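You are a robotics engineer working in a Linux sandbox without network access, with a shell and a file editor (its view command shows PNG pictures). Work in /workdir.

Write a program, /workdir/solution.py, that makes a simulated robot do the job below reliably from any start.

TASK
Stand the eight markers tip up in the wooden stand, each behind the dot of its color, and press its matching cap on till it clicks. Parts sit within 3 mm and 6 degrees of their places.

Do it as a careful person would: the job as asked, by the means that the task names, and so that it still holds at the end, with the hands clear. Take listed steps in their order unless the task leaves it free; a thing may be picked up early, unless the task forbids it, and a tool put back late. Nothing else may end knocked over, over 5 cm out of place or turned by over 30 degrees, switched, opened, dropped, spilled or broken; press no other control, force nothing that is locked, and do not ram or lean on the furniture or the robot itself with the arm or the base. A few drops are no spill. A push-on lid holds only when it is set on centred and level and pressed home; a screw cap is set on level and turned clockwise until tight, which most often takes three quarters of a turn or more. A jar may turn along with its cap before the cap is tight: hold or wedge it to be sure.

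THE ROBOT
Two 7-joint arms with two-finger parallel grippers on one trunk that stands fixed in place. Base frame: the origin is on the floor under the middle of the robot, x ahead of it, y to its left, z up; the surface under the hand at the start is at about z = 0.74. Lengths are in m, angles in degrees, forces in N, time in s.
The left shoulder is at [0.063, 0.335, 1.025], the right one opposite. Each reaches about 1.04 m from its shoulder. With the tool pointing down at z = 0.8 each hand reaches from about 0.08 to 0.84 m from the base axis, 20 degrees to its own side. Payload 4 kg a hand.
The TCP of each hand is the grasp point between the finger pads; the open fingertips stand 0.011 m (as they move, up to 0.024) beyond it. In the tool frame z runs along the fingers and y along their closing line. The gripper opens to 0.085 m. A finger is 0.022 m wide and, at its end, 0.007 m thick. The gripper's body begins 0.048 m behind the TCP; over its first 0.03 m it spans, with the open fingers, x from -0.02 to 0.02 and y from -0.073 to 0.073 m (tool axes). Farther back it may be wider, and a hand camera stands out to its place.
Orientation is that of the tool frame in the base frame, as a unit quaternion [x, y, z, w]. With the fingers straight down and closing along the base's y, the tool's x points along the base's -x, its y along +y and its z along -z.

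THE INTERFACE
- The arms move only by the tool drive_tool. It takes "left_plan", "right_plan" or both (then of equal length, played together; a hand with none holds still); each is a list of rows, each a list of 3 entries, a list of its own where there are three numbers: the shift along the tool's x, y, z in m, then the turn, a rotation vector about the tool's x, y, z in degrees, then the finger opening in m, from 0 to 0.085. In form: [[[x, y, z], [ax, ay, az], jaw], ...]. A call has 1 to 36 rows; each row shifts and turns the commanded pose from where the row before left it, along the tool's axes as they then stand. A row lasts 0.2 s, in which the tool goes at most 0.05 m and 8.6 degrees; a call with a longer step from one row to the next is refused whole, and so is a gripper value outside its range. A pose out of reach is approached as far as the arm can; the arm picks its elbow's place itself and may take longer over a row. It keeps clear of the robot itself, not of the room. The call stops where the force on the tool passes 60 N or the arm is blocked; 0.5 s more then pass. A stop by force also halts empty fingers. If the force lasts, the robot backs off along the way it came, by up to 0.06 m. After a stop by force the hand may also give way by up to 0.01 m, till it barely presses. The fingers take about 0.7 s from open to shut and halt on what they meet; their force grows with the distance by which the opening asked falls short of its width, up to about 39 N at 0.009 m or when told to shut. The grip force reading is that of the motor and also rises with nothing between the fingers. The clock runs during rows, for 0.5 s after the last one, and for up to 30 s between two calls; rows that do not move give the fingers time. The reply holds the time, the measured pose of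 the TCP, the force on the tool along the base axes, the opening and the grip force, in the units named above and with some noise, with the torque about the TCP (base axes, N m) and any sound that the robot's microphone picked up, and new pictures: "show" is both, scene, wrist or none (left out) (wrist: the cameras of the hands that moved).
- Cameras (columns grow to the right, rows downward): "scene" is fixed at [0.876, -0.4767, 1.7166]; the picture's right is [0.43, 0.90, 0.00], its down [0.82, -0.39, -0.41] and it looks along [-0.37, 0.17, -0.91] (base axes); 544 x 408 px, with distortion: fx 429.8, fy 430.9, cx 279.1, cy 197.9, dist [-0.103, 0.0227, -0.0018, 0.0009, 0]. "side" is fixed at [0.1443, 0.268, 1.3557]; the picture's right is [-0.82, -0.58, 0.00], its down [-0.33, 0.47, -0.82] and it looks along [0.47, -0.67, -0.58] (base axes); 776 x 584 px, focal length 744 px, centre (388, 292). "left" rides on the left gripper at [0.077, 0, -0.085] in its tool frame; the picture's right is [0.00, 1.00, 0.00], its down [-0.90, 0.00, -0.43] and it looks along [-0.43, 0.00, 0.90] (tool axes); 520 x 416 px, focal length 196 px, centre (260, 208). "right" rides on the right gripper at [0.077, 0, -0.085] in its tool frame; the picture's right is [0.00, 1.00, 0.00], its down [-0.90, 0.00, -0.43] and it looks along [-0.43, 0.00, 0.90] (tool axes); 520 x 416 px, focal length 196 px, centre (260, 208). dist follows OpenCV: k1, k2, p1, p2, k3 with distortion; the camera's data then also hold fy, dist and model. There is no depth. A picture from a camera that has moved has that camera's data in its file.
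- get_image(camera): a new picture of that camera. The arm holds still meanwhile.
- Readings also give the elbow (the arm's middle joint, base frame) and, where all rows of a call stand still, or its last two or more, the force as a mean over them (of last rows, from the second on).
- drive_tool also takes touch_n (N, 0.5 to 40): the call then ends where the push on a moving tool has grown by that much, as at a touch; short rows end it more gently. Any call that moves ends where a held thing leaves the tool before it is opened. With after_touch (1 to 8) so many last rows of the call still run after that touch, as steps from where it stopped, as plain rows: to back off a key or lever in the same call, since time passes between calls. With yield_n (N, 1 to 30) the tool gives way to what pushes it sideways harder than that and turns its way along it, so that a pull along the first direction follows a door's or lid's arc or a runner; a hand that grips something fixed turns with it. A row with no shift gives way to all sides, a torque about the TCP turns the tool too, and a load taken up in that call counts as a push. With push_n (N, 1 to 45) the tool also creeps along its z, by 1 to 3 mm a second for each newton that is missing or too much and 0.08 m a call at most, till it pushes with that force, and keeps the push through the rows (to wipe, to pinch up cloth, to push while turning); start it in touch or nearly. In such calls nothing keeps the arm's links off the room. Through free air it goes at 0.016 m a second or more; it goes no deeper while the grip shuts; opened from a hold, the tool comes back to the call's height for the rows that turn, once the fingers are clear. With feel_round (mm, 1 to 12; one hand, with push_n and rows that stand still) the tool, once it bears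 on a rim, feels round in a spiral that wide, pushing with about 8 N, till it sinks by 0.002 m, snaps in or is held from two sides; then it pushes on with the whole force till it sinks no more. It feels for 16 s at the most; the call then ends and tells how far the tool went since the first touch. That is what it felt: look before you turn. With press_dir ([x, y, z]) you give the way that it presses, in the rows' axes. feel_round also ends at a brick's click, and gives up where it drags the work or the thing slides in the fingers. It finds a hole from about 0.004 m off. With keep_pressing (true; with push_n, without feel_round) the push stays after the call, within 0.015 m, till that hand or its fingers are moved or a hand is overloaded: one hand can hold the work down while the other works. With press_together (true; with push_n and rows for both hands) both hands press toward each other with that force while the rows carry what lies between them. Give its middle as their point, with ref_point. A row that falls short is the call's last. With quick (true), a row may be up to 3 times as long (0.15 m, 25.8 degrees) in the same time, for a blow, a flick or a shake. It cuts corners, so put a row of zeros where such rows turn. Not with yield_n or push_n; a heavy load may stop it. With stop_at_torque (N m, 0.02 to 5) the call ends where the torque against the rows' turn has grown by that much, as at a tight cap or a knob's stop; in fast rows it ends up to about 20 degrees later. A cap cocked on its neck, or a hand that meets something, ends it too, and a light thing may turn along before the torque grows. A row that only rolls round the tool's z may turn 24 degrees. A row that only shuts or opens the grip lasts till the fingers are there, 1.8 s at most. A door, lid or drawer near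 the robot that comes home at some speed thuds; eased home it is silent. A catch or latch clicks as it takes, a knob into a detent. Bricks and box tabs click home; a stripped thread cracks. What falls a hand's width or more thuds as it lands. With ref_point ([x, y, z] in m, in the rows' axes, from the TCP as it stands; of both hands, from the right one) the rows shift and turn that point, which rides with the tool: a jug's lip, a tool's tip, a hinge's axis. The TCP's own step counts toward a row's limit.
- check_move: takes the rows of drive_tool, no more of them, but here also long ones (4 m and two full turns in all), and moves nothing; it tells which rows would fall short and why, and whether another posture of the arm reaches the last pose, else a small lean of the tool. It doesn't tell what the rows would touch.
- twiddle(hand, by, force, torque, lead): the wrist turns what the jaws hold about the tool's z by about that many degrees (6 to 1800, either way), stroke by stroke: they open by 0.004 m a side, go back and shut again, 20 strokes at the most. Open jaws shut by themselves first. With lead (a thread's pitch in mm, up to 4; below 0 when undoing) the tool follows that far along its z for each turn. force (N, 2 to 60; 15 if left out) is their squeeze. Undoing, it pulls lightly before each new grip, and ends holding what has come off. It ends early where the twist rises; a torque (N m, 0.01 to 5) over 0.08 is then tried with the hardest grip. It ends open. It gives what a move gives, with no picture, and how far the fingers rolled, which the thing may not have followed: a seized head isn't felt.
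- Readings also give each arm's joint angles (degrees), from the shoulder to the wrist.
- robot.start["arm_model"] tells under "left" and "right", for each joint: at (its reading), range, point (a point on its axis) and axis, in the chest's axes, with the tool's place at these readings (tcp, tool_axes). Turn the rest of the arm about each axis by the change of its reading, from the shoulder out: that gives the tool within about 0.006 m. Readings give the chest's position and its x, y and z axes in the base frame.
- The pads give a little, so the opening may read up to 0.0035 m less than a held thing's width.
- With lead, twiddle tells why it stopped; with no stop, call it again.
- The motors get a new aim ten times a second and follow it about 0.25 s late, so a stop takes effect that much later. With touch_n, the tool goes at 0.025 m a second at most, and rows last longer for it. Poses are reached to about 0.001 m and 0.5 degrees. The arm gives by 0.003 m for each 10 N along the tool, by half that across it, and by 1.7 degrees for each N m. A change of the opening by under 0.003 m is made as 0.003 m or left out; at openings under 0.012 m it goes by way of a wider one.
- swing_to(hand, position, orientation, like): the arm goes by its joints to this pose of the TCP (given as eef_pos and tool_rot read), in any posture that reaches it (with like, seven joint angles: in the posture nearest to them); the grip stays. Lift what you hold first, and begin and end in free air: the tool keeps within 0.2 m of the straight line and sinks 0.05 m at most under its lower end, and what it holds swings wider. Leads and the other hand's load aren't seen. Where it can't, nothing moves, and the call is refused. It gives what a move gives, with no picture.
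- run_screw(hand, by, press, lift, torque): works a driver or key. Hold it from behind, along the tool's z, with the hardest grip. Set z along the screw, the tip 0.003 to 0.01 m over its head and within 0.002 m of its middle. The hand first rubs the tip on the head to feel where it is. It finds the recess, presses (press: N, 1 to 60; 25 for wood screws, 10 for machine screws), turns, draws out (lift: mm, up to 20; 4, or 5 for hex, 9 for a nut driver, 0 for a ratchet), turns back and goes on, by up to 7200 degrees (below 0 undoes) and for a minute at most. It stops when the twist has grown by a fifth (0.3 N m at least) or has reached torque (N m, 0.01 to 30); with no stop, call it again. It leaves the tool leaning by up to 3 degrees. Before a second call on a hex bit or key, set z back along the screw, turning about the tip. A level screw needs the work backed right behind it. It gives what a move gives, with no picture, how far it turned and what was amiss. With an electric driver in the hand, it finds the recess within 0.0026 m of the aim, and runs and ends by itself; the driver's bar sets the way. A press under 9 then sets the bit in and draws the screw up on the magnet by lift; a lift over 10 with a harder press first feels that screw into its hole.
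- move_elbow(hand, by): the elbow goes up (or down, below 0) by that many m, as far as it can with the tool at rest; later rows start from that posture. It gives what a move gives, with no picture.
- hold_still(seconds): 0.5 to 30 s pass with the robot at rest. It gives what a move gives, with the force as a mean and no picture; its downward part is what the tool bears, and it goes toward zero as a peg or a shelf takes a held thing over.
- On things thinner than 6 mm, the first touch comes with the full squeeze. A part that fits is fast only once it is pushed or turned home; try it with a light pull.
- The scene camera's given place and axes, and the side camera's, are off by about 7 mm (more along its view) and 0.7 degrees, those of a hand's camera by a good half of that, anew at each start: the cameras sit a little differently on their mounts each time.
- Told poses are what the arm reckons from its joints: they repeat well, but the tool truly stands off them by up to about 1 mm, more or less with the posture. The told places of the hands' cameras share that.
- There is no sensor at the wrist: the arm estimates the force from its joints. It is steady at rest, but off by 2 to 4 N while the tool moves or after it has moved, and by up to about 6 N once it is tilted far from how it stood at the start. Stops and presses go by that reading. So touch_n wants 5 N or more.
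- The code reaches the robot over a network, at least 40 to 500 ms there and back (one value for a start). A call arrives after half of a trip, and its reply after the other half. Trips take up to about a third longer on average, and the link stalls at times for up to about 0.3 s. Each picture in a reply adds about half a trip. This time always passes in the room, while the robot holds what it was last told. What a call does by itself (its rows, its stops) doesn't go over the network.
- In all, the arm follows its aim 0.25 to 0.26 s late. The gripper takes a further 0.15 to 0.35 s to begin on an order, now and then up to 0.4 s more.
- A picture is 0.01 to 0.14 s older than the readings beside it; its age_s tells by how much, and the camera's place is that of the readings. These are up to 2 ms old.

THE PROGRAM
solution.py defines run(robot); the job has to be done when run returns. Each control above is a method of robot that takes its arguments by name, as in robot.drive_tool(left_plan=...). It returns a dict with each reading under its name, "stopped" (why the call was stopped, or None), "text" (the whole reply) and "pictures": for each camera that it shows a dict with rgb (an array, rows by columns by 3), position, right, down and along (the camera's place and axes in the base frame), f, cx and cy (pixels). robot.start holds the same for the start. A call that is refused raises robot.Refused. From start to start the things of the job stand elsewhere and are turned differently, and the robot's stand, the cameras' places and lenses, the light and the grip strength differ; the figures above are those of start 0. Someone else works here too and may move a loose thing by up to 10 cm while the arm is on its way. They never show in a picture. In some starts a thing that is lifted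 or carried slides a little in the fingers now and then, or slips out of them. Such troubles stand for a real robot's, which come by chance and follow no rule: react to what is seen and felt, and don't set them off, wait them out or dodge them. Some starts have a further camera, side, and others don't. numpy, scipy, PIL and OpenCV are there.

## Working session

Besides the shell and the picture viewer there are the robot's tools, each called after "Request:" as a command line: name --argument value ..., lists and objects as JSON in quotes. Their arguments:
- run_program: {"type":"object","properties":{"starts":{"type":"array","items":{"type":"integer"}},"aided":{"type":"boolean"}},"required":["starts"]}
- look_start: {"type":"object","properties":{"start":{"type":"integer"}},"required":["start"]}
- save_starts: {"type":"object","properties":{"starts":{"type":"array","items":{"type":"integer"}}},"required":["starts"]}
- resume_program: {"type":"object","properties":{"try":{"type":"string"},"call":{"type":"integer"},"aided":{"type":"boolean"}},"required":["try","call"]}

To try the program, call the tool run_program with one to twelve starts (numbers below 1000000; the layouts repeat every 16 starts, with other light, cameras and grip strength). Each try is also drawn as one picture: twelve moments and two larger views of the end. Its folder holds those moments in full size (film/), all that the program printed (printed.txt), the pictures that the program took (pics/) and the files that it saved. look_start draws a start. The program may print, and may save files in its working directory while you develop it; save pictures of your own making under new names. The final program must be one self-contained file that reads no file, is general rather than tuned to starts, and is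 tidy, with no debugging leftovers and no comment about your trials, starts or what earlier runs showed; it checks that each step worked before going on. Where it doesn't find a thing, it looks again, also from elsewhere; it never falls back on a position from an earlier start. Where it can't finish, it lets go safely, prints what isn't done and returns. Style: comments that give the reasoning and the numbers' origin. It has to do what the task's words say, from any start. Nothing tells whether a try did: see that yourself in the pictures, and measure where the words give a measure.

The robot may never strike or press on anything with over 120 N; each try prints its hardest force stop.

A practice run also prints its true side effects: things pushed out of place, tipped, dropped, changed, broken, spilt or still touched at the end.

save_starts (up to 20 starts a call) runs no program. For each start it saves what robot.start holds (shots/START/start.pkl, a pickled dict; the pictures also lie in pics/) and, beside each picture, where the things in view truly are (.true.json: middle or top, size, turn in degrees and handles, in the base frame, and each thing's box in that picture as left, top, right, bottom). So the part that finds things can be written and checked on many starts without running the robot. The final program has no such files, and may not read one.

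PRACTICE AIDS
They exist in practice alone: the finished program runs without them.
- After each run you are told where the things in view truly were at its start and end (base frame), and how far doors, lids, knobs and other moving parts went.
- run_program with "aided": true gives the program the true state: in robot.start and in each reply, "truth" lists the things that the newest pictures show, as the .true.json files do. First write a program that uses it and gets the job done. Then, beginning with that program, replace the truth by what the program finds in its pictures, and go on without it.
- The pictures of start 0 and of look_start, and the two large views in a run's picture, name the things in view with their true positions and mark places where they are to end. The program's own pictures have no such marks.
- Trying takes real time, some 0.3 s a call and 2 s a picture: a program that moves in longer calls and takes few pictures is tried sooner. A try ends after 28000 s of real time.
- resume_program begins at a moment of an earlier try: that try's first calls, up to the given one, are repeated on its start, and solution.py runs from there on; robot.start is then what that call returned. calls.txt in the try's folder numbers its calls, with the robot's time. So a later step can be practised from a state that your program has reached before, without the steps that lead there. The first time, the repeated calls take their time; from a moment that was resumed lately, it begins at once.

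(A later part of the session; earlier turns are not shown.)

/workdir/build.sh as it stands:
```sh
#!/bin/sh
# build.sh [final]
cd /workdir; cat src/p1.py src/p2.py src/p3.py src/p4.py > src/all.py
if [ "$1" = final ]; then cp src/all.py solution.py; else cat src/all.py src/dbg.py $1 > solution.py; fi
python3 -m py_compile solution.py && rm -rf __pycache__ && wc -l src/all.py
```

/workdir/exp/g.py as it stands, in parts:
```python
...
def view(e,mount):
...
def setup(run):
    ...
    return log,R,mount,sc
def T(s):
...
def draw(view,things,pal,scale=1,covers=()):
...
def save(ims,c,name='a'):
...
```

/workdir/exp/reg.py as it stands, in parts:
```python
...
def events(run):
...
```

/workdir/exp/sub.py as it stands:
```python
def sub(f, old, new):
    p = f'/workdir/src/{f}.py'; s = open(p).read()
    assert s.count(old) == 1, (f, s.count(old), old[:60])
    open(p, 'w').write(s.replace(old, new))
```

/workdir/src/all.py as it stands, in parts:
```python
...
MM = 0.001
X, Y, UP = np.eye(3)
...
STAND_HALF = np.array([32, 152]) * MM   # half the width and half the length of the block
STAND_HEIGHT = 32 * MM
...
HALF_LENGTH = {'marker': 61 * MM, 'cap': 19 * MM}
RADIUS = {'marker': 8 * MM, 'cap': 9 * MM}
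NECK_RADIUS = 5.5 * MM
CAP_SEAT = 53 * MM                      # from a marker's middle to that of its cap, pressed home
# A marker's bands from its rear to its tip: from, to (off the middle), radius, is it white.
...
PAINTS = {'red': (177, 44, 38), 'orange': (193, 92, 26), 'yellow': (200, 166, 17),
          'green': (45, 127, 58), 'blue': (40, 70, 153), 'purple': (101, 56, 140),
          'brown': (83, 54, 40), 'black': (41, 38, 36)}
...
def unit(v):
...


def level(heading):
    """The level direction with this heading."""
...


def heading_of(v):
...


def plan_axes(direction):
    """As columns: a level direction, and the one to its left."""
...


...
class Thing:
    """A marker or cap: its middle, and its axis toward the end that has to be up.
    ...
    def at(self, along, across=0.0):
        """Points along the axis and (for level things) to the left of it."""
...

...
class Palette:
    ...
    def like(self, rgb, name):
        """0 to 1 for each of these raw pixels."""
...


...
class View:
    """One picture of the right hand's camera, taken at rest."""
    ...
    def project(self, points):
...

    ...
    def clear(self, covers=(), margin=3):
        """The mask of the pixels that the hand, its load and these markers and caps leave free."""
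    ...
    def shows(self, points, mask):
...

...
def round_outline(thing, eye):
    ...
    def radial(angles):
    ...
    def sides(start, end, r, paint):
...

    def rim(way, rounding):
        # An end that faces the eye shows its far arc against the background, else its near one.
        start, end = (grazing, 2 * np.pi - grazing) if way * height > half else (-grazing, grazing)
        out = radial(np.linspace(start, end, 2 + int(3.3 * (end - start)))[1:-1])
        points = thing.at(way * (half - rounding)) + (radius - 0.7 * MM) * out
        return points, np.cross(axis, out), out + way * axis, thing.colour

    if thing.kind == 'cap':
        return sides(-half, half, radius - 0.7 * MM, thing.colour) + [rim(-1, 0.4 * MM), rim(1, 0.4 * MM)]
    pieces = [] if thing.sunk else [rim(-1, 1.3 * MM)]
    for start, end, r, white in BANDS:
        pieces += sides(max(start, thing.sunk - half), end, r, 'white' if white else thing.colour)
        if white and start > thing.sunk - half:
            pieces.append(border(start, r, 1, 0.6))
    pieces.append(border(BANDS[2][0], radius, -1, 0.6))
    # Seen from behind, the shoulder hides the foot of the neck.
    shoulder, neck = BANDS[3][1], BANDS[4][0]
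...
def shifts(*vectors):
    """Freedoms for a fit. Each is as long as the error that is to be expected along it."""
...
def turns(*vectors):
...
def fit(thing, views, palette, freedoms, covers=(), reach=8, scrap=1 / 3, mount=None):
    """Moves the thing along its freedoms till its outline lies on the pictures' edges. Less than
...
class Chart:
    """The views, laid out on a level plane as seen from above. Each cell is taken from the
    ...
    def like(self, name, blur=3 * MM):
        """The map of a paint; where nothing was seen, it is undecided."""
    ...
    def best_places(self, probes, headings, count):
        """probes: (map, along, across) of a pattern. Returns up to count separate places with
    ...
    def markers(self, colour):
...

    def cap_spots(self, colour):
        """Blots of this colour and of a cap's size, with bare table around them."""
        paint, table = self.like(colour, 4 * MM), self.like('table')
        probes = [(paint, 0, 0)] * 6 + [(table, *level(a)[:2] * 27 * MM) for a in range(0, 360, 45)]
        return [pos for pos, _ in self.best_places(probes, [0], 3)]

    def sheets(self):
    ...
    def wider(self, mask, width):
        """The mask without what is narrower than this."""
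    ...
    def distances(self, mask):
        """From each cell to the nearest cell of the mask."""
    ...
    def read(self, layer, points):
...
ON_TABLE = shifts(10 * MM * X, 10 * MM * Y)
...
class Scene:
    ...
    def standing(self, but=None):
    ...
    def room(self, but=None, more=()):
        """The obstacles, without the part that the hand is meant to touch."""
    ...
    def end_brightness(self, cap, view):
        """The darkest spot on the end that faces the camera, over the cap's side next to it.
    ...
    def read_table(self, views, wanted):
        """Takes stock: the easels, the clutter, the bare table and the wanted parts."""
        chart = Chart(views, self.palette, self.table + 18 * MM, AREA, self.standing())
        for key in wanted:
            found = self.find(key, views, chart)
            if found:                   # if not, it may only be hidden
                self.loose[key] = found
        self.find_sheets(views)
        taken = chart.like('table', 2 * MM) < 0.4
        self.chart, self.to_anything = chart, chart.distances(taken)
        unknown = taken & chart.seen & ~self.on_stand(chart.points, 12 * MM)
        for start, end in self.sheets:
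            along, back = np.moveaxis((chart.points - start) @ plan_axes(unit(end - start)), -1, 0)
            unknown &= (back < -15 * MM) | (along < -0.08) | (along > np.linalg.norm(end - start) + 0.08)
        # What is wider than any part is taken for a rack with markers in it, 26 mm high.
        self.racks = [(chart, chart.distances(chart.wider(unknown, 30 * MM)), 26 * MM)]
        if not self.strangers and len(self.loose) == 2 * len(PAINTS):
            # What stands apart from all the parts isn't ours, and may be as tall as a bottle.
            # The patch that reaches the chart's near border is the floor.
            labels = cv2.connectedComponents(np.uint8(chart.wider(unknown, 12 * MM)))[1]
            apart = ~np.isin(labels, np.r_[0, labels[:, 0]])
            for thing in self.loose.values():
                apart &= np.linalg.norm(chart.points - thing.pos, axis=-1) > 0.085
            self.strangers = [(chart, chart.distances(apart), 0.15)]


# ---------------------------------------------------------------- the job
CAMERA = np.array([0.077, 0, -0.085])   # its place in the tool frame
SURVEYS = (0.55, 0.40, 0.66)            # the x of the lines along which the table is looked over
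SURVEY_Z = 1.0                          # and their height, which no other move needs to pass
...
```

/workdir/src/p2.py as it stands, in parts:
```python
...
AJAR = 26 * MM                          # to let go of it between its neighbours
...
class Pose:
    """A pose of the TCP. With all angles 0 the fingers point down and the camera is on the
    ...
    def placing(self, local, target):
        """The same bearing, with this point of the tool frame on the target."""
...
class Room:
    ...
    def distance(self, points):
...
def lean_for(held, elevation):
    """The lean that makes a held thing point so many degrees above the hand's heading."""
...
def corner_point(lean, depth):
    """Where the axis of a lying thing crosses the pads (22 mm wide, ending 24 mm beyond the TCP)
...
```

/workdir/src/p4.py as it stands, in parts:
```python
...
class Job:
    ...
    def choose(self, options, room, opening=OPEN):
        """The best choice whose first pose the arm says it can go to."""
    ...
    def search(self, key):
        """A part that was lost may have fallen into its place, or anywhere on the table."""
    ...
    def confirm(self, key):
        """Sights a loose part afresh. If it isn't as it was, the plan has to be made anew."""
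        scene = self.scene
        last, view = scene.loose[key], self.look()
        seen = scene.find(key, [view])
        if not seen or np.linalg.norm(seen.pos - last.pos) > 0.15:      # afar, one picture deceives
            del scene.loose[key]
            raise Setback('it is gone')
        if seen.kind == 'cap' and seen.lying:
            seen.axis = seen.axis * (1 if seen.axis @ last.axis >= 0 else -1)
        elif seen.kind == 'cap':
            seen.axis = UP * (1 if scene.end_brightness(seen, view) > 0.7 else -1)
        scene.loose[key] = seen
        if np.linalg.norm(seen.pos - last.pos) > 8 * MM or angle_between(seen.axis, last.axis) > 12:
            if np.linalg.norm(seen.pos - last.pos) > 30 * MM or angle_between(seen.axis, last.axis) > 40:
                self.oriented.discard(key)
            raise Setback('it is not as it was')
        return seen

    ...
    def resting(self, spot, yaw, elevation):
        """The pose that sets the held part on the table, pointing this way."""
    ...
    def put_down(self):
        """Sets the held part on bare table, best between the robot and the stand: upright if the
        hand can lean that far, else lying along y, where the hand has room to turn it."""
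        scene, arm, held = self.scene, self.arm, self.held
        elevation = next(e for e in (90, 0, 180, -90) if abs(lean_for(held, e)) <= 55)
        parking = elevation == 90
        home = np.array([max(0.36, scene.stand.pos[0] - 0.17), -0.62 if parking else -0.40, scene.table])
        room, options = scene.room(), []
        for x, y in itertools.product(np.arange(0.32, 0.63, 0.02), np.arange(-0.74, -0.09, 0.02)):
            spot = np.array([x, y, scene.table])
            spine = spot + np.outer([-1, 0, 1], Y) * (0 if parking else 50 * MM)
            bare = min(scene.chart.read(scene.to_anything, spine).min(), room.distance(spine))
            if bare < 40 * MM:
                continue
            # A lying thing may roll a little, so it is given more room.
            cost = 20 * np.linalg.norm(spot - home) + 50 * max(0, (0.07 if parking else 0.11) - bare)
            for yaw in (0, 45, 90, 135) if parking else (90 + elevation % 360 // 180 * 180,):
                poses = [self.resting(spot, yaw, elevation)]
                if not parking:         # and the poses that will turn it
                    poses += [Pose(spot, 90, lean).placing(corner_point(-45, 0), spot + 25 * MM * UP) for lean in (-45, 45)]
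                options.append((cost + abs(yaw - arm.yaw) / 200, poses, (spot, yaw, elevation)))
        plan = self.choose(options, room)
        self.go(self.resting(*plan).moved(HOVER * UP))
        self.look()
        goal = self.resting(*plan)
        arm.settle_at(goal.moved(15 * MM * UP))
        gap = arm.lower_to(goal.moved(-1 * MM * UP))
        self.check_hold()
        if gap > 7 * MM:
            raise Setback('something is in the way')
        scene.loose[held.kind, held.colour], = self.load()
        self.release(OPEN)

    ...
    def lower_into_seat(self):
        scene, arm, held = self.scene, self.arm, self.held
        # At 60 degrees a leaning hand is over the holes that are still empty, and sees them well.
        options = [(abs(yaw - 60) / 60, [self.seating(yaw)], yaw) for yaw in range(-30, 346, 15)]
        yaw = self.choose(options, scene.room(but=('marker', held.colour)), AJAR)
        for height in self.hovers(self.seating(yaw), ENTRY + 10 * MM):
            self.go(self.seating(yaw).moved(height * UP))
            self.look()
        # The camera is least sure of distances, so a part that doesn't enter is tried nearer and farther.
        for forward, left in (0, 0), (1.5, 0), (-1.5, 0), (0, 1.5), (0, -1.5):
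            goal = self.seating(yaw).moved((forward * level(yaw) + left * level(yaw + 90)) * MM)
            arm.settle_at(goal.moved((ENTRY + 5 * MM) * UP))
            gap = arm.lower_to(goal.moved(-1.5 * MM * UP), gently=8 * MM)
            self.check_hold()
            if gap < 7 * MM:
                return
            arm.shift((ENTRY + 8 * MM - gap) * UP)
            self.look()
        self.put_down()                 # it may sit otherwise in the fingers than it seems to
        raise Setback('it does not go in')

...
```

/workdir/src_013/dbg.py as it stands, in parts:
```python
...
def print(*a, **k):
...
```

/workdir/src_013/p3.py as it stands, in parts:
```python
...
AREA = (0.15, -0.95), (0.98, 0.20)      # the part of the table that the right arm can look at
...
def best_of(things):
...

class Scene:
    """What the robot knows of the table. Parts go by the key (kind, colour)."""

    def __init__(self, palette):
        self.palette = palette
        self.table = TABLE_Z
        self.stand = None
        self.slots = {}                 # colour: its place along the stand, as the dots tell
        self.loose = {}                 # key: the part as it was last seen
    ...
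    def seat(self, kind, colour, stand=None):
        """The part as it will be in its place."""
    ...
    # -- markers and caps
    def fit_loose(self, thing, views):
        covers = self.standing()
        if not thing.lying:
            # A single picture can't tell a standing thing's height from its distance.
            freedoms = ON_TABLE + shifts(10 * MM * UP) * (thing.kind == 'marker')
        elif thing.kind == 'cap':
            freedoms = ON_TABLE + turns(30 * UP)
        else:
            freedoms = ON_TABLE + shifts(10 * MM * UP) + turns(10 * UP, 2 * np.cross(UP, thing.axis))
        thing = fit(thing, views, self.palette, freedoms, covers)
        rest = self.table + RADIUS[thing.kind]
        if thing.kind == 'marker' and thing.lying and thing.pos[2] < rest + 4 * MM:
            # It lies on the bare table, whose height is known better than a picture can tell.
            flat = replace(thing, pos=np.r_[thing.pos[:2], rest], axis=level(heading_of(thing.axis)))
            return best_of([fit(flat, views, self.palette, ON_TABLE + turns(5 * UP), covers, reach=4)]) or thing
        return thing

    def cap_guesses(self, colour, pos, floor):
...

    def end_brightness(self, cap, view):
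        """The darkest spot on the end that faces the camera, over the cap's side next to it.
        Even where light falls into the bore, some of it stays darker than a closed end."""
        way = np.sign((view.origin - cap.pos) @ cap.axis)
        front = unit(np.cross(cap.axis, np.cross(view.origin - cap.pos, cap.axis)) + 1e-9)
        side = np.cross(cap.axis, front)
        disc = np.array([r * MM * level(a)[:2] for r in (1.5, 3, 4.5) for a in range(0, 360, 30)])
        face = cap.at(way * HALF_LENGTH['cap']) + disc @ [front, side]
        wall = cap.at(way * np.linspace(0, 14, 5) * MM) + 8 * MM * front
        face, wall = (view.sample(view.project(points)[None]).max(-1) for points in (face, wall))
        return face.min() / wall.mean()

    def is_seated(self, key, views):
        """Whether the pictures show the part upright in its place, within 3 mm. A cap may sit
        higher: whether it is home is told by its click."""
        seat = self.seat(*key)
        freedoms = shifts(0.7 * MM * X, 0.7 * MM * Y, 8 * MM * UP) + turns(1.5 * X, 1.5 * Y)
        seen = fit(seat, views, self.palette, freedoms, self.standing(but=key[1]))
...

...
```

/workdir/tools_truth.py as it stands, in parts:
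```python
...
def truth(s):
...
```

```bash
cd /workdir && python3 - <<'E'
exec(open('/workdir/exp/sub.py').read())
s=open('src/p4.py').read()
a=s.index("        elevation = next(e for e in (90, 0, 180, -90)"); b=s.index("        plan = self.choose(options, room)")
new='''        room, options = scene.room(), []
        elevations = [e for e in (90, 0, 180, -90) if abs(lean_for(held, e)) <= 55]
        for elevation, x, y in itertools.product(elevations, np.arange(0.32, 0.63, 0.02), np.arange(-0.74, -0.09, 0.02)):
            spot, parking = np.array([x, y, scene.table]), elevation == 90
            home = np.array([max(0.36, scene.stand.pos[0] - 0.17), -0.62 if parking else -0.40, scene.table])
            spine = spot + np.outer([-1, 0, 1], Y) * (0 if parking else 50 * MM)
            bare = min(scene.chart.read(scene.to_anything, spine).min(), room.distance(spine))
            if bare < 40 * MM:
                continue
            # A lying thing may roll a little, so it is given more room.
            cost = 20 * np.linalg.norm(spot - home) + 50 * max(0, (0.07 if parking else 0.11) - bare)
            cost += 100 * elevations.index(elevation)
            for yaw in (0, 45, 90, 135) if parking else (90 + elevation % 360 // 180 * 180,):
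                poses = [self.resting(spot, yaw, elevation)]
                if not parking:         # and the poses that will turn it
                    poses += [Pose(spot, 90, lean).placing(corner_point(-45, 0), spot + 25 * MM * UP) for lean in (-45, 45)]
                options.append((cost + abs(yaw - arm.yaw) / 200, poses, (spot, yaw, elevation)))
'''
open('src/p4.py','w').write(s[:a]+new+s[b:])
sub('p4','''        yaw = self.choose(options, scene.room(but=('marker', held.colour)), AJAR)
''','''        try:
            yaw = self.choose(options, scene.room(but=('marker', held.colour)), AJAR)
        except Setback:
            self.put_down()             # once it stands, it can be taken from above, which needs less room
            raise
''')
sub('p3','''        # What is wider than any part is taken for a rack with markers in it, 26 mm high.
        self.racks = [(chart, chart.distances(chart.wider(unknown, 30 * MM)), 26 * MM)]
        if not self.strangers and len(self.loose) == 2 * len(PAINTS):
            # What stands apart from all the parts isn't ours, and may be as tall as a bottle.
            # The patch that reaches the chart's near border is the floor.
            labels = cv2.connectedComponents(np.uint8(chart.wider(unknown, 12 * MM)))[1]
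            apart = ~np.isin(labels, np.r_[0, labels[:, 0]])
            for thing in self.loose.values():
                apart &= np.linalg.norm(chart.points - thing.pos, axis=-1) > 0.085
            self.strangers = [(chart, chart.distances(apart), 0.15)]
''','''        # The patch that reaches the chart's near border is the floor.
        labels = cv2.connectedComponents(np.uint8(chart.wider(unknown, 12 * MM)))[1]
        solid = ~np.isin(labels, np.r_[0, labels[:, 0]])
        # What is wider than any part is taken for a rack with markers in it, 26 mm high.
        self.racks = [(chart, chart.distances(chart.wider(solid, 30 * MM)), 26 * MM)]
        if not self.strangers and len(self.loose) == 2 * len(PAINTS):
            # What stands apart from all the parts isn't ours, and may be as tall as a bottle.
            for thing in self.loose.values():
                solid &= np.linalg.norm(chart.points - thing.pos, axis=-1) > 0.085
            self.strangers = [(chart, chart.distances(solid), 0.15)]
''')
E
./build.sh; grep -n "yellow cap.*tilt 180\|orange cap.*tilt 180" runs/014_start107/trace.txt runs/014_start104/trace.txt | sed 's/  */ /g' | cut -c1-190 | head -40; grep -n "cap,yellow\]$" runs/014_start107/trace.txt | grep "None" | cut -c1-150 | head; cat exp/reg.py
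```

```text
1510 src/all.py
runs/014_start107/trace.txt:117: find -> <yellow cap [ 616.3 -368.8 759.2] [0. 0. 1.] q0.67> err [1.3 1.2 0.2] tilt 180 [View21,View22,View23,View24][cap,yellow]
runs/014_start107/trace.txt:184: find -> <yellow cap [ 613.8 -368.4 759.2] [0. 0. 1.] q0.59> err [-1.2 1.6 0.2] tilt 180 [View30,View31,View32,View33][cap,yellow]
runs/014_start107/trace.txt:520: find -> <yellow cap [ 616.5 -369.1 759.2] [0. 0. 1.] q0.72> err [1.5 0.9 0.2] tilt 180 [View92,View93,View94,View95][cap,yellow]
runs/014_start107/trace.txt:666: find -> <yellow cap [ 616.4 -369.1 759.2] [0. 0. 1.] q0.63> err [1.4 0.9 0.2] tilt 180 [View119,View120,View121,View122][cap,yellow]
runs/014_start107/trace.txt:681: find -> <yellow cap [ 616.2 -368.4 759.2] [0. 0. 1.] q0.66> err [1.2 1.6 0.2] tilt 180 [View124,View125,View126,View127][cap,yellow]
runs/014_start107/trace.txt:696: find -> <yellow cap [ 614.1 -368.5 759.2] [0. 0. 1.] q0.56> err [-0.9 1.5 0.2] tilt 180 [View129,View130,View131,View132][cap,yellow]
runs/014_start107/trace.txt:718: find -> <yellow cap [ 614. -368.3 759.2] [0. 0. 1.] q0.61> err [-1. 1.7 0.2] tilt 180 [View134,View135,View136,View137][cap,yellow]
runs/014_start107/trace.txt:743: find -> <yellow cap [ 616. -369.1 759.2] [0. 0. 1.] q0.62> err [1. 0.9 0.2] tilt 180 [View139,View140,View141,View142][cap,yellow]
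runs/014_start107/trace.txt:764: find -> <yellow cap [ 613.8 -369.1 759.2] [0. 0. 1.] q0.60> err [-1.2 0.9 0.2] tilt 180 [View144][cap,yellow]
runs/014_start107/trace.txt:772: find -> <yellow cap [ 615. -370.9 759.2] [ 0. 0. -1.] q0.58> err [ 0. -0.9 0.2] tilt 180 [View145][cap,yellow]
runs/014_start107/trace.txt:810: find -> <yellow cap [ 593.2 -363.1 759.2] [0. 0. 1.] q0.64> err [-0.8 0.9 0.2] tilt 180 [View148,View149,View150,View151][cap,yellow]
runs/014_start107/trace.txt:833: find -> <yellow cap [ 592.9 -363.4 759.2] [0. 0. 1.] q0.64> err [-1.1 0.6 0.2] tilt 180 [View154,View155,View156,View157][cap,yellow]
runs/014_start107/trace.txt:845: find -> <yellow cap [ 595.6 -363.6 759.2] [0. 0. 1.] q0.66> err [1.6 0.4 0.2] tilt 180 [View159][cap,yellow]
runs/014_start107/trace.txt:885: find -> <yellow cap [ 595.8 -362.4 759.2] [0. 0. 1.] q0.65> err [1.8 1.6 0.2] tilt 180 [View163,View164,View165,View166][cap,yellow]
runs/014_start107/trace.txt:897: find -> <yellow cap [ 595.7 -363.6 759.2] [0. 0. 1.] q0.59> err [1.7 0.4 0.2] tilt 180 [View168][cap,yellow]
runs/014_start107/trace.txt:909: find -> <yellow cap [ 595.3 -362.7 759.2] [0. 0. 1.] q0.56> err [1.3 1.3 0.2] tilt 180 [View169,View170,View171,View172][cap,yellow]
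runs/014_start107/trace.txt:921: find -> <yellow cap [ 595.9 -364. 759.2] [0. 0. 1.] q0.59> err [1.9 0. 0.2] tilt 180 [View174][cap,yellow]
runs/014_start107/trace.txt:937: find -> <yellow cap [ 595.1 -362.9 759.2] [0. 0. 1.] q0.57> err [1.1 1.1 0.2] tilt 180 [View176,View177,View178,View179][cap,yellow]
runs/014_start107/trace.txt:978: find -> <yellow cap [ 593.1 -363.5 759.2] [0. 0. 1.] q0.69> err [-0.9 0.5 0.2] tilt 180 [View183,View184,View185,View186][cap,yellow]
runs/014_start107/trace.txt:1173: find -> <yellow cap [ 592.9 -363.2 759.2] [0. 0. 1.] q0.69> err [-1.1 0.8 0.2] tilt 180 [View216,View217,View218,View219][cap,yellow]
runs/014_start107/trace.txt:1193: find -> <yellow cap [ 520.7 -333.1 769.2] [-0.376 0.927 0. ] q0.64> err [-73.3 30.9 10.2] tilt 180 [View221,View222,View223,View224][cap,yellow]
runs/014_start107/trace.txt:1196: MISS yellow cap [0.594, -0.364, 0.759] tilt 180 <yellow cap [ 520.7 -333.1 769.2] [-0.376 0.927 0. ] q0.64>
runs/014_start107/trace.txt:1223: find -> <yellow cap [ 593. -362.9 759.2] [0. 0. 1.] q0.65> err [-1. 1.1 0.2] tilt 180 [View226,View227,View228,View229][cap,yellow]
runs/014_start107/trace.txt:1230: find -> <yellow cap [ 592.9 -363.5 759.2] [0. 0. 1.] q0.57> err [-1.1 0.5 0.2] tilt 180 [View231][cap,yellow]
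runs/014_start107/trace.txt:1265: find -> <yellow cap [ 595.9 -362.1 759.2] [0. 0. 1.] q0.78> err [1.9 1.9 0.2] tilt 180 [View235,View236,View237,View238][cap,yellow]
runs/014_start107/trace.txt:1283: find -> <yellow cap [ 595.3 -362.8 759.2] [0. 0. 1.] q0.56> err [1.3 1.2 0.2] tilt 180 [View241,View242,View243,View244][cap,yellow]
runs/014_start107/trace.txt:1290: find -> <yellow cap [ 593.1 -363.8 759.2] [0. 0. 1.] q0.56> err [-0.9 0.2 0.2] tilt 180 [View246][cap,yellow]
runs/014_start107/trace.txt:1337: find -> <yellow cap [ 593.2 -363. 759.2] [0. 0. 1.] q0.71> err [-0.8 1. 0.2] tilt 180 [View250,View251,View252,View253][cap,yellow]
runs/014_start107/trace.txt:1357: find -> <yellow cap [ 595. -362.5 759.2] [0. 0. 1.] q0.66> err [1. 1.5 0.2] tilt 180 [View255,View256,View257,View258][cap,yellow]
runs/014_start107/trace.txt:1400: find -> <yellow cap [ 595.1 -362.7 759.2] [0. 0. 1.] q0.62> err [1.1 1.3 0.2] tilt 180 [View263,View264,View265,View266][cap,yellow]
runs/014_start107/trace.txt:1434: find -> <yellow cap [ 592.8 -363.1 759.2] [0. 0. 1.] q0.69> err [-1.2 0.9 0.2] tilt 180 [View271,View272,View273,View274][cap,yellow]
runs/014_start107/trace.txt:1452: find -> <yellow cap [ 592.9 -362.9 759.2] [0. 0. 1.] q0.68> err [-1.1 1.1 0.2] tilt 180 [View277,View278,View279,View280][cap,yellow]
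runs/014_start107/trace.txt:1459: find -> <yellow cap [ 592.9 -364.1 759.2] [0. 0. 1.] q0.59> err [-1.1 -0.1 0.2] tilt 180 [View282][cap,yellow]
runs/014_start107/trace.txt:1494: find -> <yellow cap [ 595.6 -362.6 759.2] [0. 0. 1.] q0.59> err [1.6 1.4 0.2] tilt 180 [View286,View287,View288,View289][cap,yellow]
runs/014_start107/trace.txt:1512: find -> <yellow cap [ 595.4 -362.8 759.2] [0. 0. 1.] q0.62> err [1.4 1.2 0.2] tilt 180 [View292,View293,View294,View295][cap,yellow]
runs/014_start107/trace.txt:1546: find -> <yellow cap [ 521.8 -332.3 769.2] [-0.4 0.916 0. ] q0.63> err [-72.2 31.7 10.2] tilt 180 [View300,View301,View302,View303][cap,yellow]
runs/014_start107/trace.txt:1549: MISS yellow cap [0.594, -0.364, 0.759] tilt 180 <yellow cap [ 521.8 -332.3 769.2] [-0.4 0.916 0. ] q0.63>
runs/014_start104/trace.txt:60: grip View26 <orange cap [-2.5 0. 22.9] [-0.704 -0. -0.71 ] q0.98> -> <orange cap [-2.7 0. 23.4] [-0.693 0. -0.721] q0.62> err [0.6 0.3 0.6] tilt 180
runs/014_start104/trace.txt:151: find -> <orange cap [ 300.1 -620.6 759.4] [ 0.003 -0.002 1. ] q0.73> err [0.1 0.4 0.4] tilt 180 [View36,View37,View38,View39][cap,orange]
runs/014_start104/trace.txt:313: find -> <orange cap [ 300.5 -620.6 759.4] [ 0.003 -0.002 1. ] q0.75> err [0.5 0.4 0.4] tilt 180 [View64,View65,View66,View67][cap,orange]
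822:   find -> None  [View153][cap,yellow]
853:   find -> None  [View160][cap,yellow]
946:   find -> None  [View175][cap,yellow]
990:   find -> None  [View188][cap,yellow]
1238:   find -> None  [View232][cap,yellow]
1272:   find -> None  [View240][cap,yellow]
1298:   find -> None  [View247][cap,yellow]
1373:   find -> None  [View260][cap,yellow]
1407:   find -> None  [View268][cap,yellow]
1441:   find -> None  [View276][cap,yellow]
# regression of fits on logged views: python3 exp/reg.py [glob] ; true-colour vs wrong-colour quality
exec(open('/workdir/exp/g.py').read())
import glob,multiprocessing
cv2.setNumThreads(1)
def events(run):
    log,R,mount,sc=setup(run); last={}
    for l in open(f'/workdir/runs/{run}/trace.txt'):
        m=re.match(r'\s+find_stand -> (<.*?>)',l)
        if m: sc.stand=T(m.group(1))
        m=re.match(r'\s+is_seated \[(\w+),(\w+)\] \[(.*?)\] -> (\w+)',l)
        if m:
            key=m.group(1,2); ns=list(map(int,re.findall(r'\d+',m.group(3))))
            if m.group(4)=='True': sc.placed.add(key)
            yield 'seat',sc,key,ns,m.group(4)=='True',R,mount
        m=re.match(r'\s+find -> (<.*?>|None).*\[(View.*?)\]\[(\w+),(\w+)\]',l)
        if m:
            key=m.group(3,4); ns=list(map(int,re.findall(r'\d+',m.group(2))))
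            if len(ns)==4: ns.append(ns[-1]+1)
            t=None if m.group(1)=='None' else T(m.group(1))
            if t and (t.pos[1]>.05 or t.pos[0]<.25): continue
            if t: last[key]=t
            elif run[:3]=='011': continue
            if key in last: yield 'find',sc,key,ns,last[key],R,mount
def one(run):
    out=[]; rng=np.random.default_rng(0); cache={}
    for what,sc,key,ns,t,R,mount in events(run):
        if what=='find' and run=='012_start16' and ns[0] in (124,131,163,220,235): continue
        if tuple(ns) not in cache: cache={tuple(ns):[view(R[n],mount) for n in ns]}
        vs=cache[tuple(ns)]
        if what=='find':
            g=replace(t,pos=t.pos+np.r_[rng.normal(0,1.5*MM,2),0])
            f=sc.fit_loose(g,vs)
            near={'red':['orange','brown'],'orange':['red','brown','yellow'],'brown':['red','orange','black'],'black':['brown','blue','green','purple'],'blue':['purple','black'],'purple':['blue','black'],'yellow':['orange'],'green':['black']}[t.colour]
            w=max((fit(replace(f,colour=c),vs,sc.palette,ON_TABLE,sc.standing(),reach=2).quality,c) for c in near) if ns[0]%3==1 else (0,'')
            out.append((what,run,key,ns[0],len(ns),f.quality,np.linalg.norm(f.pos-t.pos)*1e3,*w))
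        elif len(ns)==1 or not t or ns[0]%2:
            seat=sc.seat(*key); fr=shifts(0.7 * MM * X, 0.7 * MM * Y, 8 * MM * UP) + turns(1.5 * X, 1.5 * Y)
            f=fit(seat,vs,sc.palette,fr,sc.standing(but=key[1]))
            out.append(('seat%d'%t,run,key,ns[0],len(ns),f.quality,np.linalg.norm(f.pos-seat.pos)*1e3,0,''))
    return out
if __name__=='__main__':
    runs=[r[5:] for r in sorted(glob.glob('runs/'+(sys.argv[1] if sys.argv[1:] else '01[12]_*')))]
    rows=sum(multiprocessing.Pool(2).map(one,runs,1),[])
    for what in 'find','seat1','seat0':
        for kind in 'cap','marker':
            print(what,kind,*['%s %.2f/%.2f/%.2f'%(c[:3],*np.percentile([r[5] for r in rows if r[0]==what and r[2]==(kind,c)] or [0],[100,95,50] if what=='seat0' else [0,5,50])) for c in PAINTS])
    f=[r for r in rows if r[0]=='find']
    sh=lambda rs:print(*['%s %s V%d/%d q%.2f d%.1f w%.2f%s;'%(r[1][4:],r[2][1]+r[2][0][0],*r[3:]) for r in rs[:7]])
    print('lowest'); sh(sorted(f,key=lambda r:r[5])); print('farthest'); sh(sorted(f,key=lambda r:-r[6])); print('wrong'); sh(sorted(f,key=lambda r:-r[7]))
    print('seat1 low'); sh(sorted([r for r in rows if r[0]=='seat1'],key=lambda r:r[5])); print('seat1 far'); sh(sorted([r for r in rows if r[0]=='seat1'],key=lambda r:-r[6])); print('seat0 high'); sh(sorted([r for r in rows if r[0]=='seat0'],key=lambda r:-r[5]))
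```

```bash
cd /workdir && cat > /tmp/t.py <<'E'
exec(open('/workdir/exp/g.py').read())
ims=[]
for run,cases in (('014_start107',[(144,(.615,-.370)),(145,(.615,-.370)),(153,(.594,-.364)),(159,(.594,-.364)),(160,(.594,-.364)),(175,(.594,-.364))]),('014_start104',[(201,(.300,-.6215)),(202,(.300,-.621))])):
    log,R,mount,sc=setup(run)
    for n,p in cases:
        v=view(R[n],mount); t=Thing('cap','yellow' if '107' in run else 'orange',np.r_[p,.759],-UP)
        S=6; im=draw(v,[t],sc.palette,S); c=np.rint(v.project(t.pos)*S).astype(int)
        im=np.pad(im,((200,200),(200,200),(0,0)))[c[1]+20:c[1]+380,c[0]+50:c[0]+350]; ims.append(im)
save(ims,4)
E
python3 /tmp/t.py
```

```text
(no output)
```

View /workdir/v/a.png

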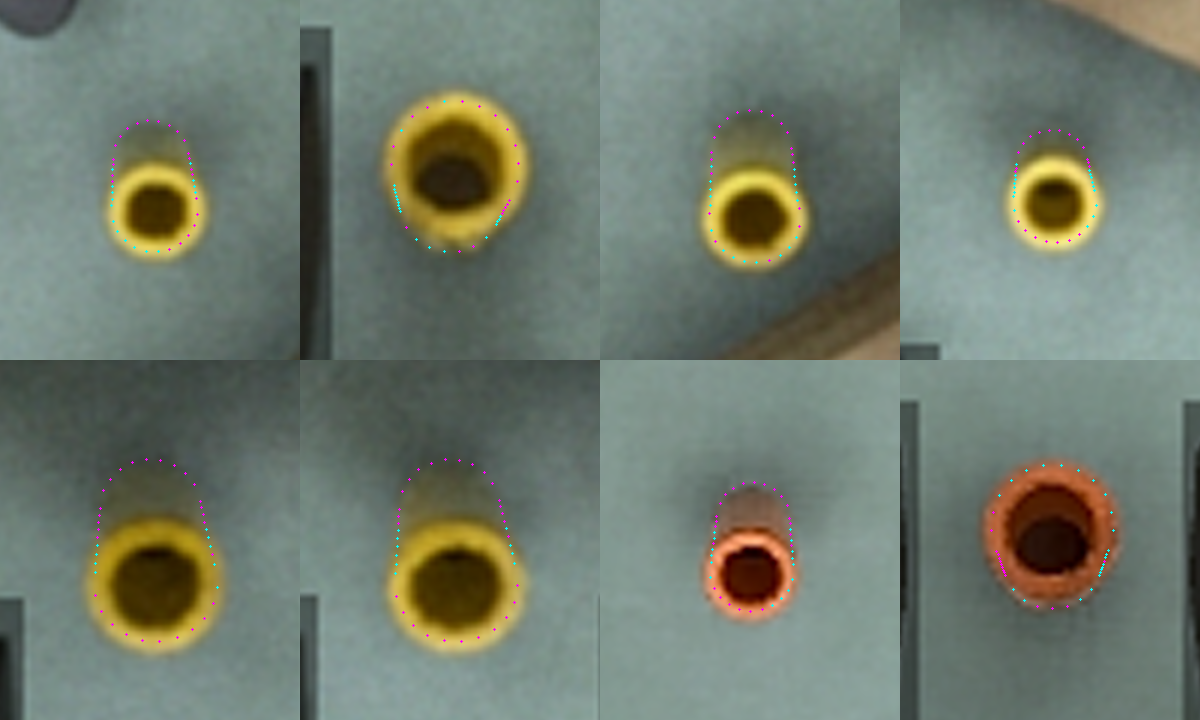

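```bash
cd /workdir && cat > exp/standing.py <<'E'
exec(open('/workdir/exp/reg.py').read().split('def one(run)')[0])
def one(run):
    out=[]; cache={}
    txt=open(f'/workdir/runs/{run}/trace.txt').read()
    for what,sc,key,ns,t,R,mount in events(run):
        if what!='find' or key[0]!='cap' or t.lying: continue
        if run=='012_start16' and ns[0] in (124,131,163,220,235): continue
        if tuple(ns) not in cache: cache={tuple(ns):[view(R[n],mount) for n in ns]}
        vs=cache[tuple(ns)]
        top=t.pos+19*MM*UP
        vs=[v for v in vs if v.shows(top[None],v.clear(sc.standing()))[0]]
        if not vs: continue
        v=max(vs,key=lambda v:unit(v.origin-top)[2])
        up=(run,key[1]) in (('014_start107','yellow'),('014_start104','orange')) and (run[-1]=='4' and ns[0]>26 or run[-1]=='7' and ns[0]>20)
        out.append((run,key[1],ns[0],len(ns),up,sc.end_brightness(t,v),np.degrees(np.arccos(unit(v.origin-top)[2]))))
    return out
runs=[r[5:] for r in sorted(glob.glob('runs/01[1-4]_*'))]
rows=sum(multiprocessing.Pool(2).map(one,runs,1),[])
pickle.dump(rows,open('/tmp/standing.pkl','wb'))
for up in (False,True):
  for far in (False,True):
    print('mouth-up' if up else 'closed','survey' if far else 'close',*['%s n%d %.2f/%.2f/%.2f'%(c[:3],len(a),*np.percentile(a,[100,95,50] if up else [0,5,50])) for c in PAINTS for a in [[r[5] for r in rows if r[1]==c and r[4]==up and (r[3]>1)==far]] if a])
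print(*[(r[0][4:],*r[1:4],round(float(r[5]),2),round(r[6])) for r in sorted([r for r in rows if not r[4]],key=lambda r:r[5])[:12]])
E
time python3 exp/standing.py
```

```text
closed close red n68 1.33/1.42/1.69 ora n54 1.20/1.27/1.46 yel n66 1.15/1.34/1.52 gre n69 1.39/1.48/1.74 blu n71 1.28/1.39/1.63 pur n66 1.41/1.56/1.80 bro n63 1.38/1.58/1.93 bla n71 1.47/1.66/2.71
closed survey red n123 1.22/1.32/1.50 ora n128 0.98/1.12/1.40 yel n113 1.11/1.22/1.47 gre n136 1.29/1.35/1.62 blu n134 0.97/1.44/1.66 pur n127 1.22/1.48/1.79 bro n144 1.45/1.55/1.87 bla n169 1.13/1.45/2.59
mouth-up close ora n3 1.53/1.42/0.39 yel n21 0.48/0.47/0.40
mouth-up survey ora n10 0.50/0.49/0.46 yel n25 0.69/0.67/0.29
('start104', 'blue', 138, 5, 0.97, 33) ('start107', 'orange', 124, 5, 0.98, 10) ('start107', 'orange', 163, 5, 0.99, 10) ('start107', 'orange', 119, 5, 1.01, 33) ('start102', 'orange', 186, 5, 1.09, 4) ('start102', 'orange', 235, 5, 1.1, 5) ('start4', 'yellow', 83, 5, 1.11, 20) ('start102', 'orange', 203, 5, 1.11, 4) ('start102', 'orange', 118, 5, 1.11, 4) ('start102', 'orange', 225, 5, 1.12, 4) ('start107', 'black', 183, 5, 1.13, 2) ('start100', 'yellow', 101, 5, 1.13, 20)
real	0m28.412s
user	0m50.516s
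sys	0m4.451s
```

```bash
cd /workdir && python3 - <<'E'
exec(open('/workdir/exp/sub.py').read())
sub('p1','''    if thing.kind == 'cap':
        return sides(''','''    if thing.kind == 'cap' and axis[2] < -0.95:
        # Standing on its closed end, a cap shows little but the lip round its mouth.
        out = radial(np.radians(np.arange(0, 360, 15)))
        return [(thing.at(-half) + LIP_RADIUS * out, np.cross(axis, out), out, thing.colour)]
    if thing.kind == 'cap':
        return sides(''')
sub('p1','''NECK_RADIUS = 5.5 * MM
''','''NECK_RADIUS, LIP_RADIUS = 5.5 * MM, 9.4 * MM
''')
E
./build.sh; cat > /tmp/t.py <<'E'
exec(open('/workdir/exp/g.py').read())
for run,cases in (('014_start107',[([144],(.615,-.370)),([145],(.615,-.370)),([153],(.594,-.364)),([159],(.594,-.364)),([160],(.594,-.364)),([175],(.594,-.364)),(range(221,226),(.594,-.364)),(range(129,134),(.615,-.370))]),('014_start104',[([201],(.300,-.6215)),([202],(.300,-.621)),(range(36,41),(.3,-.621))])):
    log,R,mount,sc=setup(run)
    for ns,p in cases:
        vs=[view(R[n],mount) for n in ns]; t=Thing('cap','yellow' if '107' in run else 'orange',np.r_[p,.759]+[.002,.001,0],-UP); o=[]
        for LIP_RADIUS in (9.0e-3,9.2e-3,9.4e-3,9.6e-3):
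            f=fit(t,vs,sc.palette,ON_TABLE); o.append('%.2f %s'%(f.quality,((f.pos[:2]-p)*1e3).round(1)))
        print(ns[0],*o)
E
python3 /tmp/t.py
```

```text
1514 src/all.py
144 0.91 [-0.4 -0. ] 0.96 [-0.4 -0. ] 0.92 [-0.4 -0. ] 0.91 [-0.4 -0.1]
145 0.93 [-0.1  0.2] 0.93 [-0.1  0.2] 0.92 [-0.   0.2] 0.93 [0.1 0.3]
153 0.92 [ 0.2 -0.1] 0.87 [ 0.1 -0.1] 0.88 [ 0.1 -0.1] 0.84 [ 0.1 -0.1]
159 0.90 [ 0.3 -0. ] 0.88 [ 0.3 -0. ] 0.88 [ 0.3 -0. ] 0.91 [ 0.3 -0. ]
160 0.95 [ 0.3 -0. ] 0.96 [ 0.3 -0. ] 0.93 [ 0.3 -0. ] 0.96 [0.4 0. ]
175 0.90 [0.5 0.2] 0.87 [0.5 0.2] 0.90 [0.4 0.2] 0.87 [0.5 0.2]
221 0.72 [-0.4 -0.3] 0.76 [-0.1 -0.1] 0.73 [-0.  -0.1] 0.73 [ 0.  -0.1]
129 0.76 [-0.2  0.1] 0.77 [-0.2  0. ] 0.81 [-0.1  0. ] 0.81 [-0.2  0. ]
201 0.94 [0.7 0.7] 0.92 [0.7 0.7] 0.90 [0.7 0.6] 0.92 [0.5 0.8]
202 0.94 [0.5 0.6] 0.98 [0.5 0.6] 0.98 [0.6 0.6] 0.98 [0.7 0.6]
36 0.55 [0.9 0.4] 0.61 [1.  0.3] 0.60 [1.1 0.4] 0.63 [1.4 0.3]
```

```bash
cd /workdir && python3 - <<'E'
exec(open('/workdir/exp/sub.py').read())
sub('p1','5.5 * MM, 9.4 * MM','5.5 * MM, 9.3 * MM')
sub('p1','''    def cap_spots(self, colour):
        """Blots of this colour and of a cap's size, with bare table around them."""
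        paint, table = self.like(colour, 4 * MM), self.like('table')
        probes = [(paint, 0, 0)] * 6 + [(table, *level(a)[:2] * 27 * MM) for a in range(0, 360, 45)]
        return [pos for pos, _ in self.best_places(probes, [0], 3)]
''','''    def cap_spots(self, colour, on_table=True):
        """Blots of this colour and of a cap's size, with bare table or else anything around them."""
        paint = self.like(colour, 4 * MM)
        around = self.like('table') if on_table else 1 - paint
        probes = [(paint, 0, 0)] * 6 + [(around, *level(a)[:2] * 27 * MM) for a in range(0, 360, 45)]
        return [pos for pos, _ in self.best_places(probes, [0], 3)]
''')
s=open('src/p3.py').read()
a=s.index("    def fit_loose(self"); b=s.index("    def end_brightness(")
new='''    def covers(self, kind, colour):
        """What is left out of the search for a part. A marker's middle band looks like its cap."""
        marker = self.loose.get(('marker', colour))
        return self.standing() + ([marker] if marker and kind == 'cap' else [])

    def fit_marker(self, marker, views):
        covers, rest = self.standing(), self.table + RADIUS['marker']
        tilts = turns(10 * UP, 2 * np.cross(UP, marker.axis)) if marker.lying else []
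        marker = fit(marker, views, self.palette, ON_TABLE + shifts(10 * MM * UP) + tilts, covers)
        if marker.lying and marker.pos[2] < rest + 4 * MM:
            # It lies on the bare table, whose height is known better than a picture can tell.
            flat = replace(marker, pos=np.r_[marker.pos[:2], rest], axis=level(heading_of(marker.axis)))
            return best_of([fit(flat, views, self.palette, ON_TABLE + turns(5 * UP), covers, reach=4)]) or marker
        return marker

    def fit_cap(self, cap, views):
        """A cap is too small for a picture to tell its distance, so its height is left as guessed."""
        covers = self.covers('cap', cap.colour)
        cap = fit(cap, views, self.palette, ON_TABLE + turns(30 * UP) * cap.lying, covers)
        if self.on_stand(cap.pos) != (cap.pos[2] > self.stand.pos[2]):      # in the wood or in the air
            return replace(cap, quality=0.0)
        if not cap.lying:
            steepest = max(views, key=lambda v: unit(v.origin - cap.pos)[2] * v.shows(cap.pos, v.clear(covers))[0])
            # A closed end reads over 1, a mouth under 0.7.
            if (self.end_brightness(cap, steepest) > 0.85) != (cap.axis[2] > 0):
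                return fit(replace(cap, axis=-cap.axis), views, self.palette, ON_TABLE, covers)
        return cap

    def on_stand(self, points, margin=0.0):
        return (np.abs((points - self.stand.pos) @ plan_axes(self.stand.axis)) < STAND_HALF + margin).all(-1)

    def guesses(self, key, views, chart):
        """Batches of poses to try for a part: where it was, where such parts usually are, and, if it
        is lost, where it may have fallen. The last takes several pictures, as heights matter."""
        (kind, colour), last = key, self.loose.get(key)
        if last:
            yield [last]
        chart = chart or Chart(views, self.palette, self.table + 18 * MM, AREA, self.standing())
        if kind == 'marker':
            yield chart.markers(colour)
        else:
            yield cap_guesses(colour, chart.cap_spots(colour) + ([last.pos] if last else []), self.table)
        if last or len(views) == 1:
            return
        if kind == 'marker':
            holes = [self.seat(kind, other) for other in PAINTS if (kind, other) not in self.placed]
            yield [replace(seat, colour=colour) for seat in holes]
        else:
            floors = self.table + np.array([0, 6 * MM, 20 * MM, STAND_HEIGHT])  # in a rack, on it, on the stand
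            charts = [Chart(views, self.palette, floor + 18 * MM, AREA, self.covers(*key)) for floor in floors]
            yield [guess for floor, chart in zip(floors, charts)
                   for guess in cap_guesses(colour, chart.cap_spots(colour, on_table=False), floor)]

    def find(self, key, views, chart=None):
        """Tries guess after guess till one fits beyond doubt. Returns the best fit, or None."""
        fit_part, fits = self.fit_cap if key[0] == 'cap' else self.fit_marker, []
        for batch in self.guesses(key, views, chart):
            fits += [fit_part(guess, views) for guess in batch]
            if max(seen.quality for seen in fits) > 0.7:
                break
        return best_of(fits)

'''
s=s[:a]+new+s[b:]
s=s.replace('''class Scene:''','''def cap_guesses(colour, spots, floor):
    """Caps that stand or lie at these spots."""
    poses = [(HALF_LENGTH['cap'], UP)] + [(RADIUS['cap'], level(heading)) for heading in range(0, 180, 45)]
    return [Thing('cap', colour, np.r_[pos[:2], floor + height], axis) for pos in spots for height, axis in poses]


class Scene:''')
open('src/p3.py','w').write(s)
sub('p4','''        elif seen.kind == 'cap':
            seen.axis = UP * (1 if scene.end_brightness(seen, view) > 0.7 else -1)
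''','')
E
./build.sh
cat > exp/refind.py <<'E'
# replays every logged Scene.find with the current code (state rebuilt from the trace) ; python3 exp/refind.py GLOB [lost]
exec(open('/workdir/exp/g.py').read())
import glob,multiprocessing
cv2.setNumThreads(1)
LOST=len(sys.argv)>2
def one(run):
    log,R,mount,sc=setup(run); out=[]; cache={}; truth={}; TR=[None]
    for name,kw,e in log:
        for t in e.get('truth') or []: truth[t['name']]=t
        if kw.get('show')=='wrist' and 'right' in e['pictures']: TR.append(dict(truth))
    for l in open(f'/workdir/runs/{run}/trace.txt'):
        m=re.match(r'\s+find_stand -> (<.*?>)',l)
        if m: sc.stand=T(m.group(1))
        m=re.match(r'\s+is_seated \[(\w+),(\w+)\] \[(.*?)\] -> (\w+)',l)
        if m and m.group(4)=='True': sc.placed.add(m.group(1,2)); sc.loose.pop(m.group(1,2),None)
        m=re.match(r'\s+grip View\d+ <(\w+) (\w+)',l)
        if m: sc.loose.pop(m.group(2,1),None)
        m=re.match(r'>>> (\w+) (\w+): .*(slipped|gone)',l)
        if m: sc.loose.pop(m.group(2,1),None)
        m=re.match(r'\s+find -> (<.*?>|None).*\[(View.*?)\]\[(\w+),(\w+)\]',l)
        if m:
            key=m.group(3,4); ns=list(map(int,re.findall(r'\d+',m.group(2))))
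            if len(ns)==4: ns.append(ns[-1]+1)
            old=None if m.group(1)=='None' else T(m.group(1))
            if old: old.quality=float(m.group(1).split('q')[-1][:-1])
            if LOST and len(ns)==1:
                if old: sc.loose[key]=old
                continue
            if tuple(ns) not in cache:
                vs=[view(R[n],mount) for n in ns]
                cache={tuple(ns):(vs,Chart(vs,sc.palette,sc.table+18*MM,AREA,sc.standing()) if len(ns)>1 else None)}
            vs,ch=cache[tuple(ns)]
            if LOST: sc.loose.pop(key,None)
            elif len(ns)==1 and key not in sc.loose and old: sc.loose[key]=replace(old,pos=old.pos+[.001,.001,0])
            new=sc.find(key,vs,ch)
            t=TR[ns[-1]].get(f'{key[1]} marker'+' cap'*(key[0]=='cap'))
            ref=np.array(t['centre']) if t else old and old.pos
            err=lambda x:None if x is None else -1 if ref is None else round(np.linalg.norm(x.pos-ref)*1e3,1)
            out.append((run,key,ns[0],len(ns),err(old),err(new),new and round(new.quality,2),new and (new.pos*1e3).round().tolist(),new and round(new.axis[2],1),t and t['tilt']))
            if new or old: sc.loose[key]=new or old
    return out
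runs=[r[5:] for r in sorted(glob.glob('runs/'+sys.argv[1]))]
rows=sum(multiprocessing.Pool(2).map(one,runs,1),[])
ok=lambda e:e is not None and e<6
print(len(rows),'old ok',sum(ok(r[4]) for r in rows),'new ok',sum(ok(r[5]) for r in rows),'old false',sum(r[4] is not None and r[4]>=6 for r in rows),'new false',sum(r[5] is not None and r[5]>=6 for r in rows))
seen=collections.Counter()
for r in rows:
    wrongway=r[1][0]=='cap' and r[9] is not None and ok(r[5]) and abs(np.cos(np.radians(r[9]))-r[8])>.5
    if not ok(r[5]) or wrongway:
        seen[r[0],r[1]]+=1
        if seen[r[0],r[1]]<3: print(r[0][4:],*r[1],*r[2:])
print(dict(seen))
E
time python3 exp/refind.py '014_*'
```

```text
1525 src/all.pymultiprocessing.pool.RemoteTraceback: 
"""
Traceback (most recent call last):
  File "/workdir/exp/refind.py", line 35, in one
    new=sc.find(key,vs,ch)
  File "<string>", line 936, in find
  File "<string>", line 897, in fit_cap
TypeError: can't multiply sequence by non-int of type 'numpy.bool'
"""

The above exception was the direct cause of the following exception:

Traceback (most recent call last):
  File "/workdir/exp/refind.py", line 43, in <module>
    rows=sum(multiprocessing.Pool(2).map(one,runs,1),[])
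             ~~~~~~~~~~~~~~~~~~~~~~~~~~~^^^^^^^^^^^^
TypeError: can't multiply sequence by non-int of type 'numpy.bool'

real	0m21.328s
user	0m38.704s
sys	0m2.133s
```

```bash
cd /workdir && python3 - <<'E'
exec(open('/workdir/exp/sub.py').read())
sub('p3',"ON_TABLE + turns(30 * UP) * cap.lying, covers)","ON_TABLE + (turns(30 * UP) if cap.lying else []), covers)")
E
./build.sh; time python3 exp/refind.py '014_*'
```

```text
1525 src/all.py
1611 old ok 1541 new ok 1564 old false 33 new false 19
start100 cap orange 16 1 None None None None None 90
start101 marker brown 80 5 7.7 7.7 0.92 [834.0, -733.0, 754.0] 0.0 90
start101 marker brown 85 5 7.3 7.2 0.83 [835.0, -732.0, 754.0] 0.0 90
start104 cap orange 148 5 0.3 None None None None 180
start104 cap orange 171 5 0.2 0.2 0.79 [300.0, -621.0, 759.0] 1.0 180
start105 marker yellow 43 5 None None None None None 90
start105 marker yellow 48 5 None None None None None 90
start105 cap red 48 5 2.2 4.4 0.55 [724.0, -484.0, 759.0] -1.0 0
start106 cap black 77 5 0.0 487.2 0.6 [700.0, 110.0, 759.0] 1.0 None
start107 cap orange 129 5 520.6 522.8 0.59 [438.0, 162.0, 749.0] 0.0 0
start107 cap orange 134 5 523.8 527.0 0.62 [434.0, 167.0, 759.0] 1.0 0
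{('014_start100', ('cap', 'orange')): 1, ('014_start101', ('marker', 'brown')): 7, ('014_start104', ('cap', 'orange')): 3, ('014_start105', ('marker', 'yellow')): 14, ('014_start105', ('cap', 'red')): 1, ('014_start106', ('cap', 'black')): 1, ('014_start107', ('cap', 'orange')): 22}<string>:951: RuntimeWarning: invalid value encountered in scalar divide
<string>:951: RuntimeWarning: invalid value encountered in scalar divide

real	2m31.645s
user	4m17.243s
sys	0m4.654s
```

```bash
cd /workdir && cat > /tmp/t.py <<'E'
exec(open('/workdir/exp/g.py').read())
ims=[]
run='014_start107'; log,R,mount,sc=setup(run)
txt=open(f'runs/{run}/trace.txt').read()
sc.stand=T(re.search(r'find_stand -> (<.*?>).*View124',txt).group(1)); print(sc.stand)
sc.placed={('marker',c) for c in PAINTS}|{('cap','red')}
for n0 in (119,124,129,134):
    vs=[view(R[n],mount) for n in range(n0,n0+5)]
    t=Thing('cap','orange',np.array([.509,-.354,.791]),UP); f=sc.fit_cap(t,vs); print(n0,f)
    for v in vs[1:4]:
        S=5; im=draw(v,[f],sc.palette,S,sc.standing()); c=np.rint(v.project(t.pos)*S).astype(int)
        im=np.pad(im,((600,600),(600,600),(0,0)))[c[1]+490:c[1]+710,c[0]+490:c[0]+710]; ims.append(im)
save(ims,6)
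E
python3 /tmp/t.py
```

```text
Thing(kind='stand', colour='wood', pos=array([ 0.523, -0.375,  0.772]), axis=array([ 0.984, -0.178,  0.   ]), quality=0.0, sunk=0.0)
119 Thing(kind='cap', colour='orange', pos=array([ 0.51 , -0.355,  0.791]), axis=array([0., 0., 1.]), quality=0.8195034945111845, sunk=0.0)
124 Thing(kind='cap', colour='orange', pos=array([ 0.509, -0.355,  0.791]), axis=array([0., 0., 1.]), quality=0.928267160298604, sunk=0.0)
129 Thing(kind='cap', colour='orange', pos=array([ 0.509, -0.354,  0.791]), axis=array([-0., -0., -1.]), quality=0.0, sunk=0.0)
134 Thing(kind='cap', colour='orange', pos=array([ 0.509, -0.354,  0.791]), axis=array([-0., -0., -1.]), quality=0.0, sunk=0.0)<string>:951: RuntimeWarning: invalid value encountered in scalar divide
```

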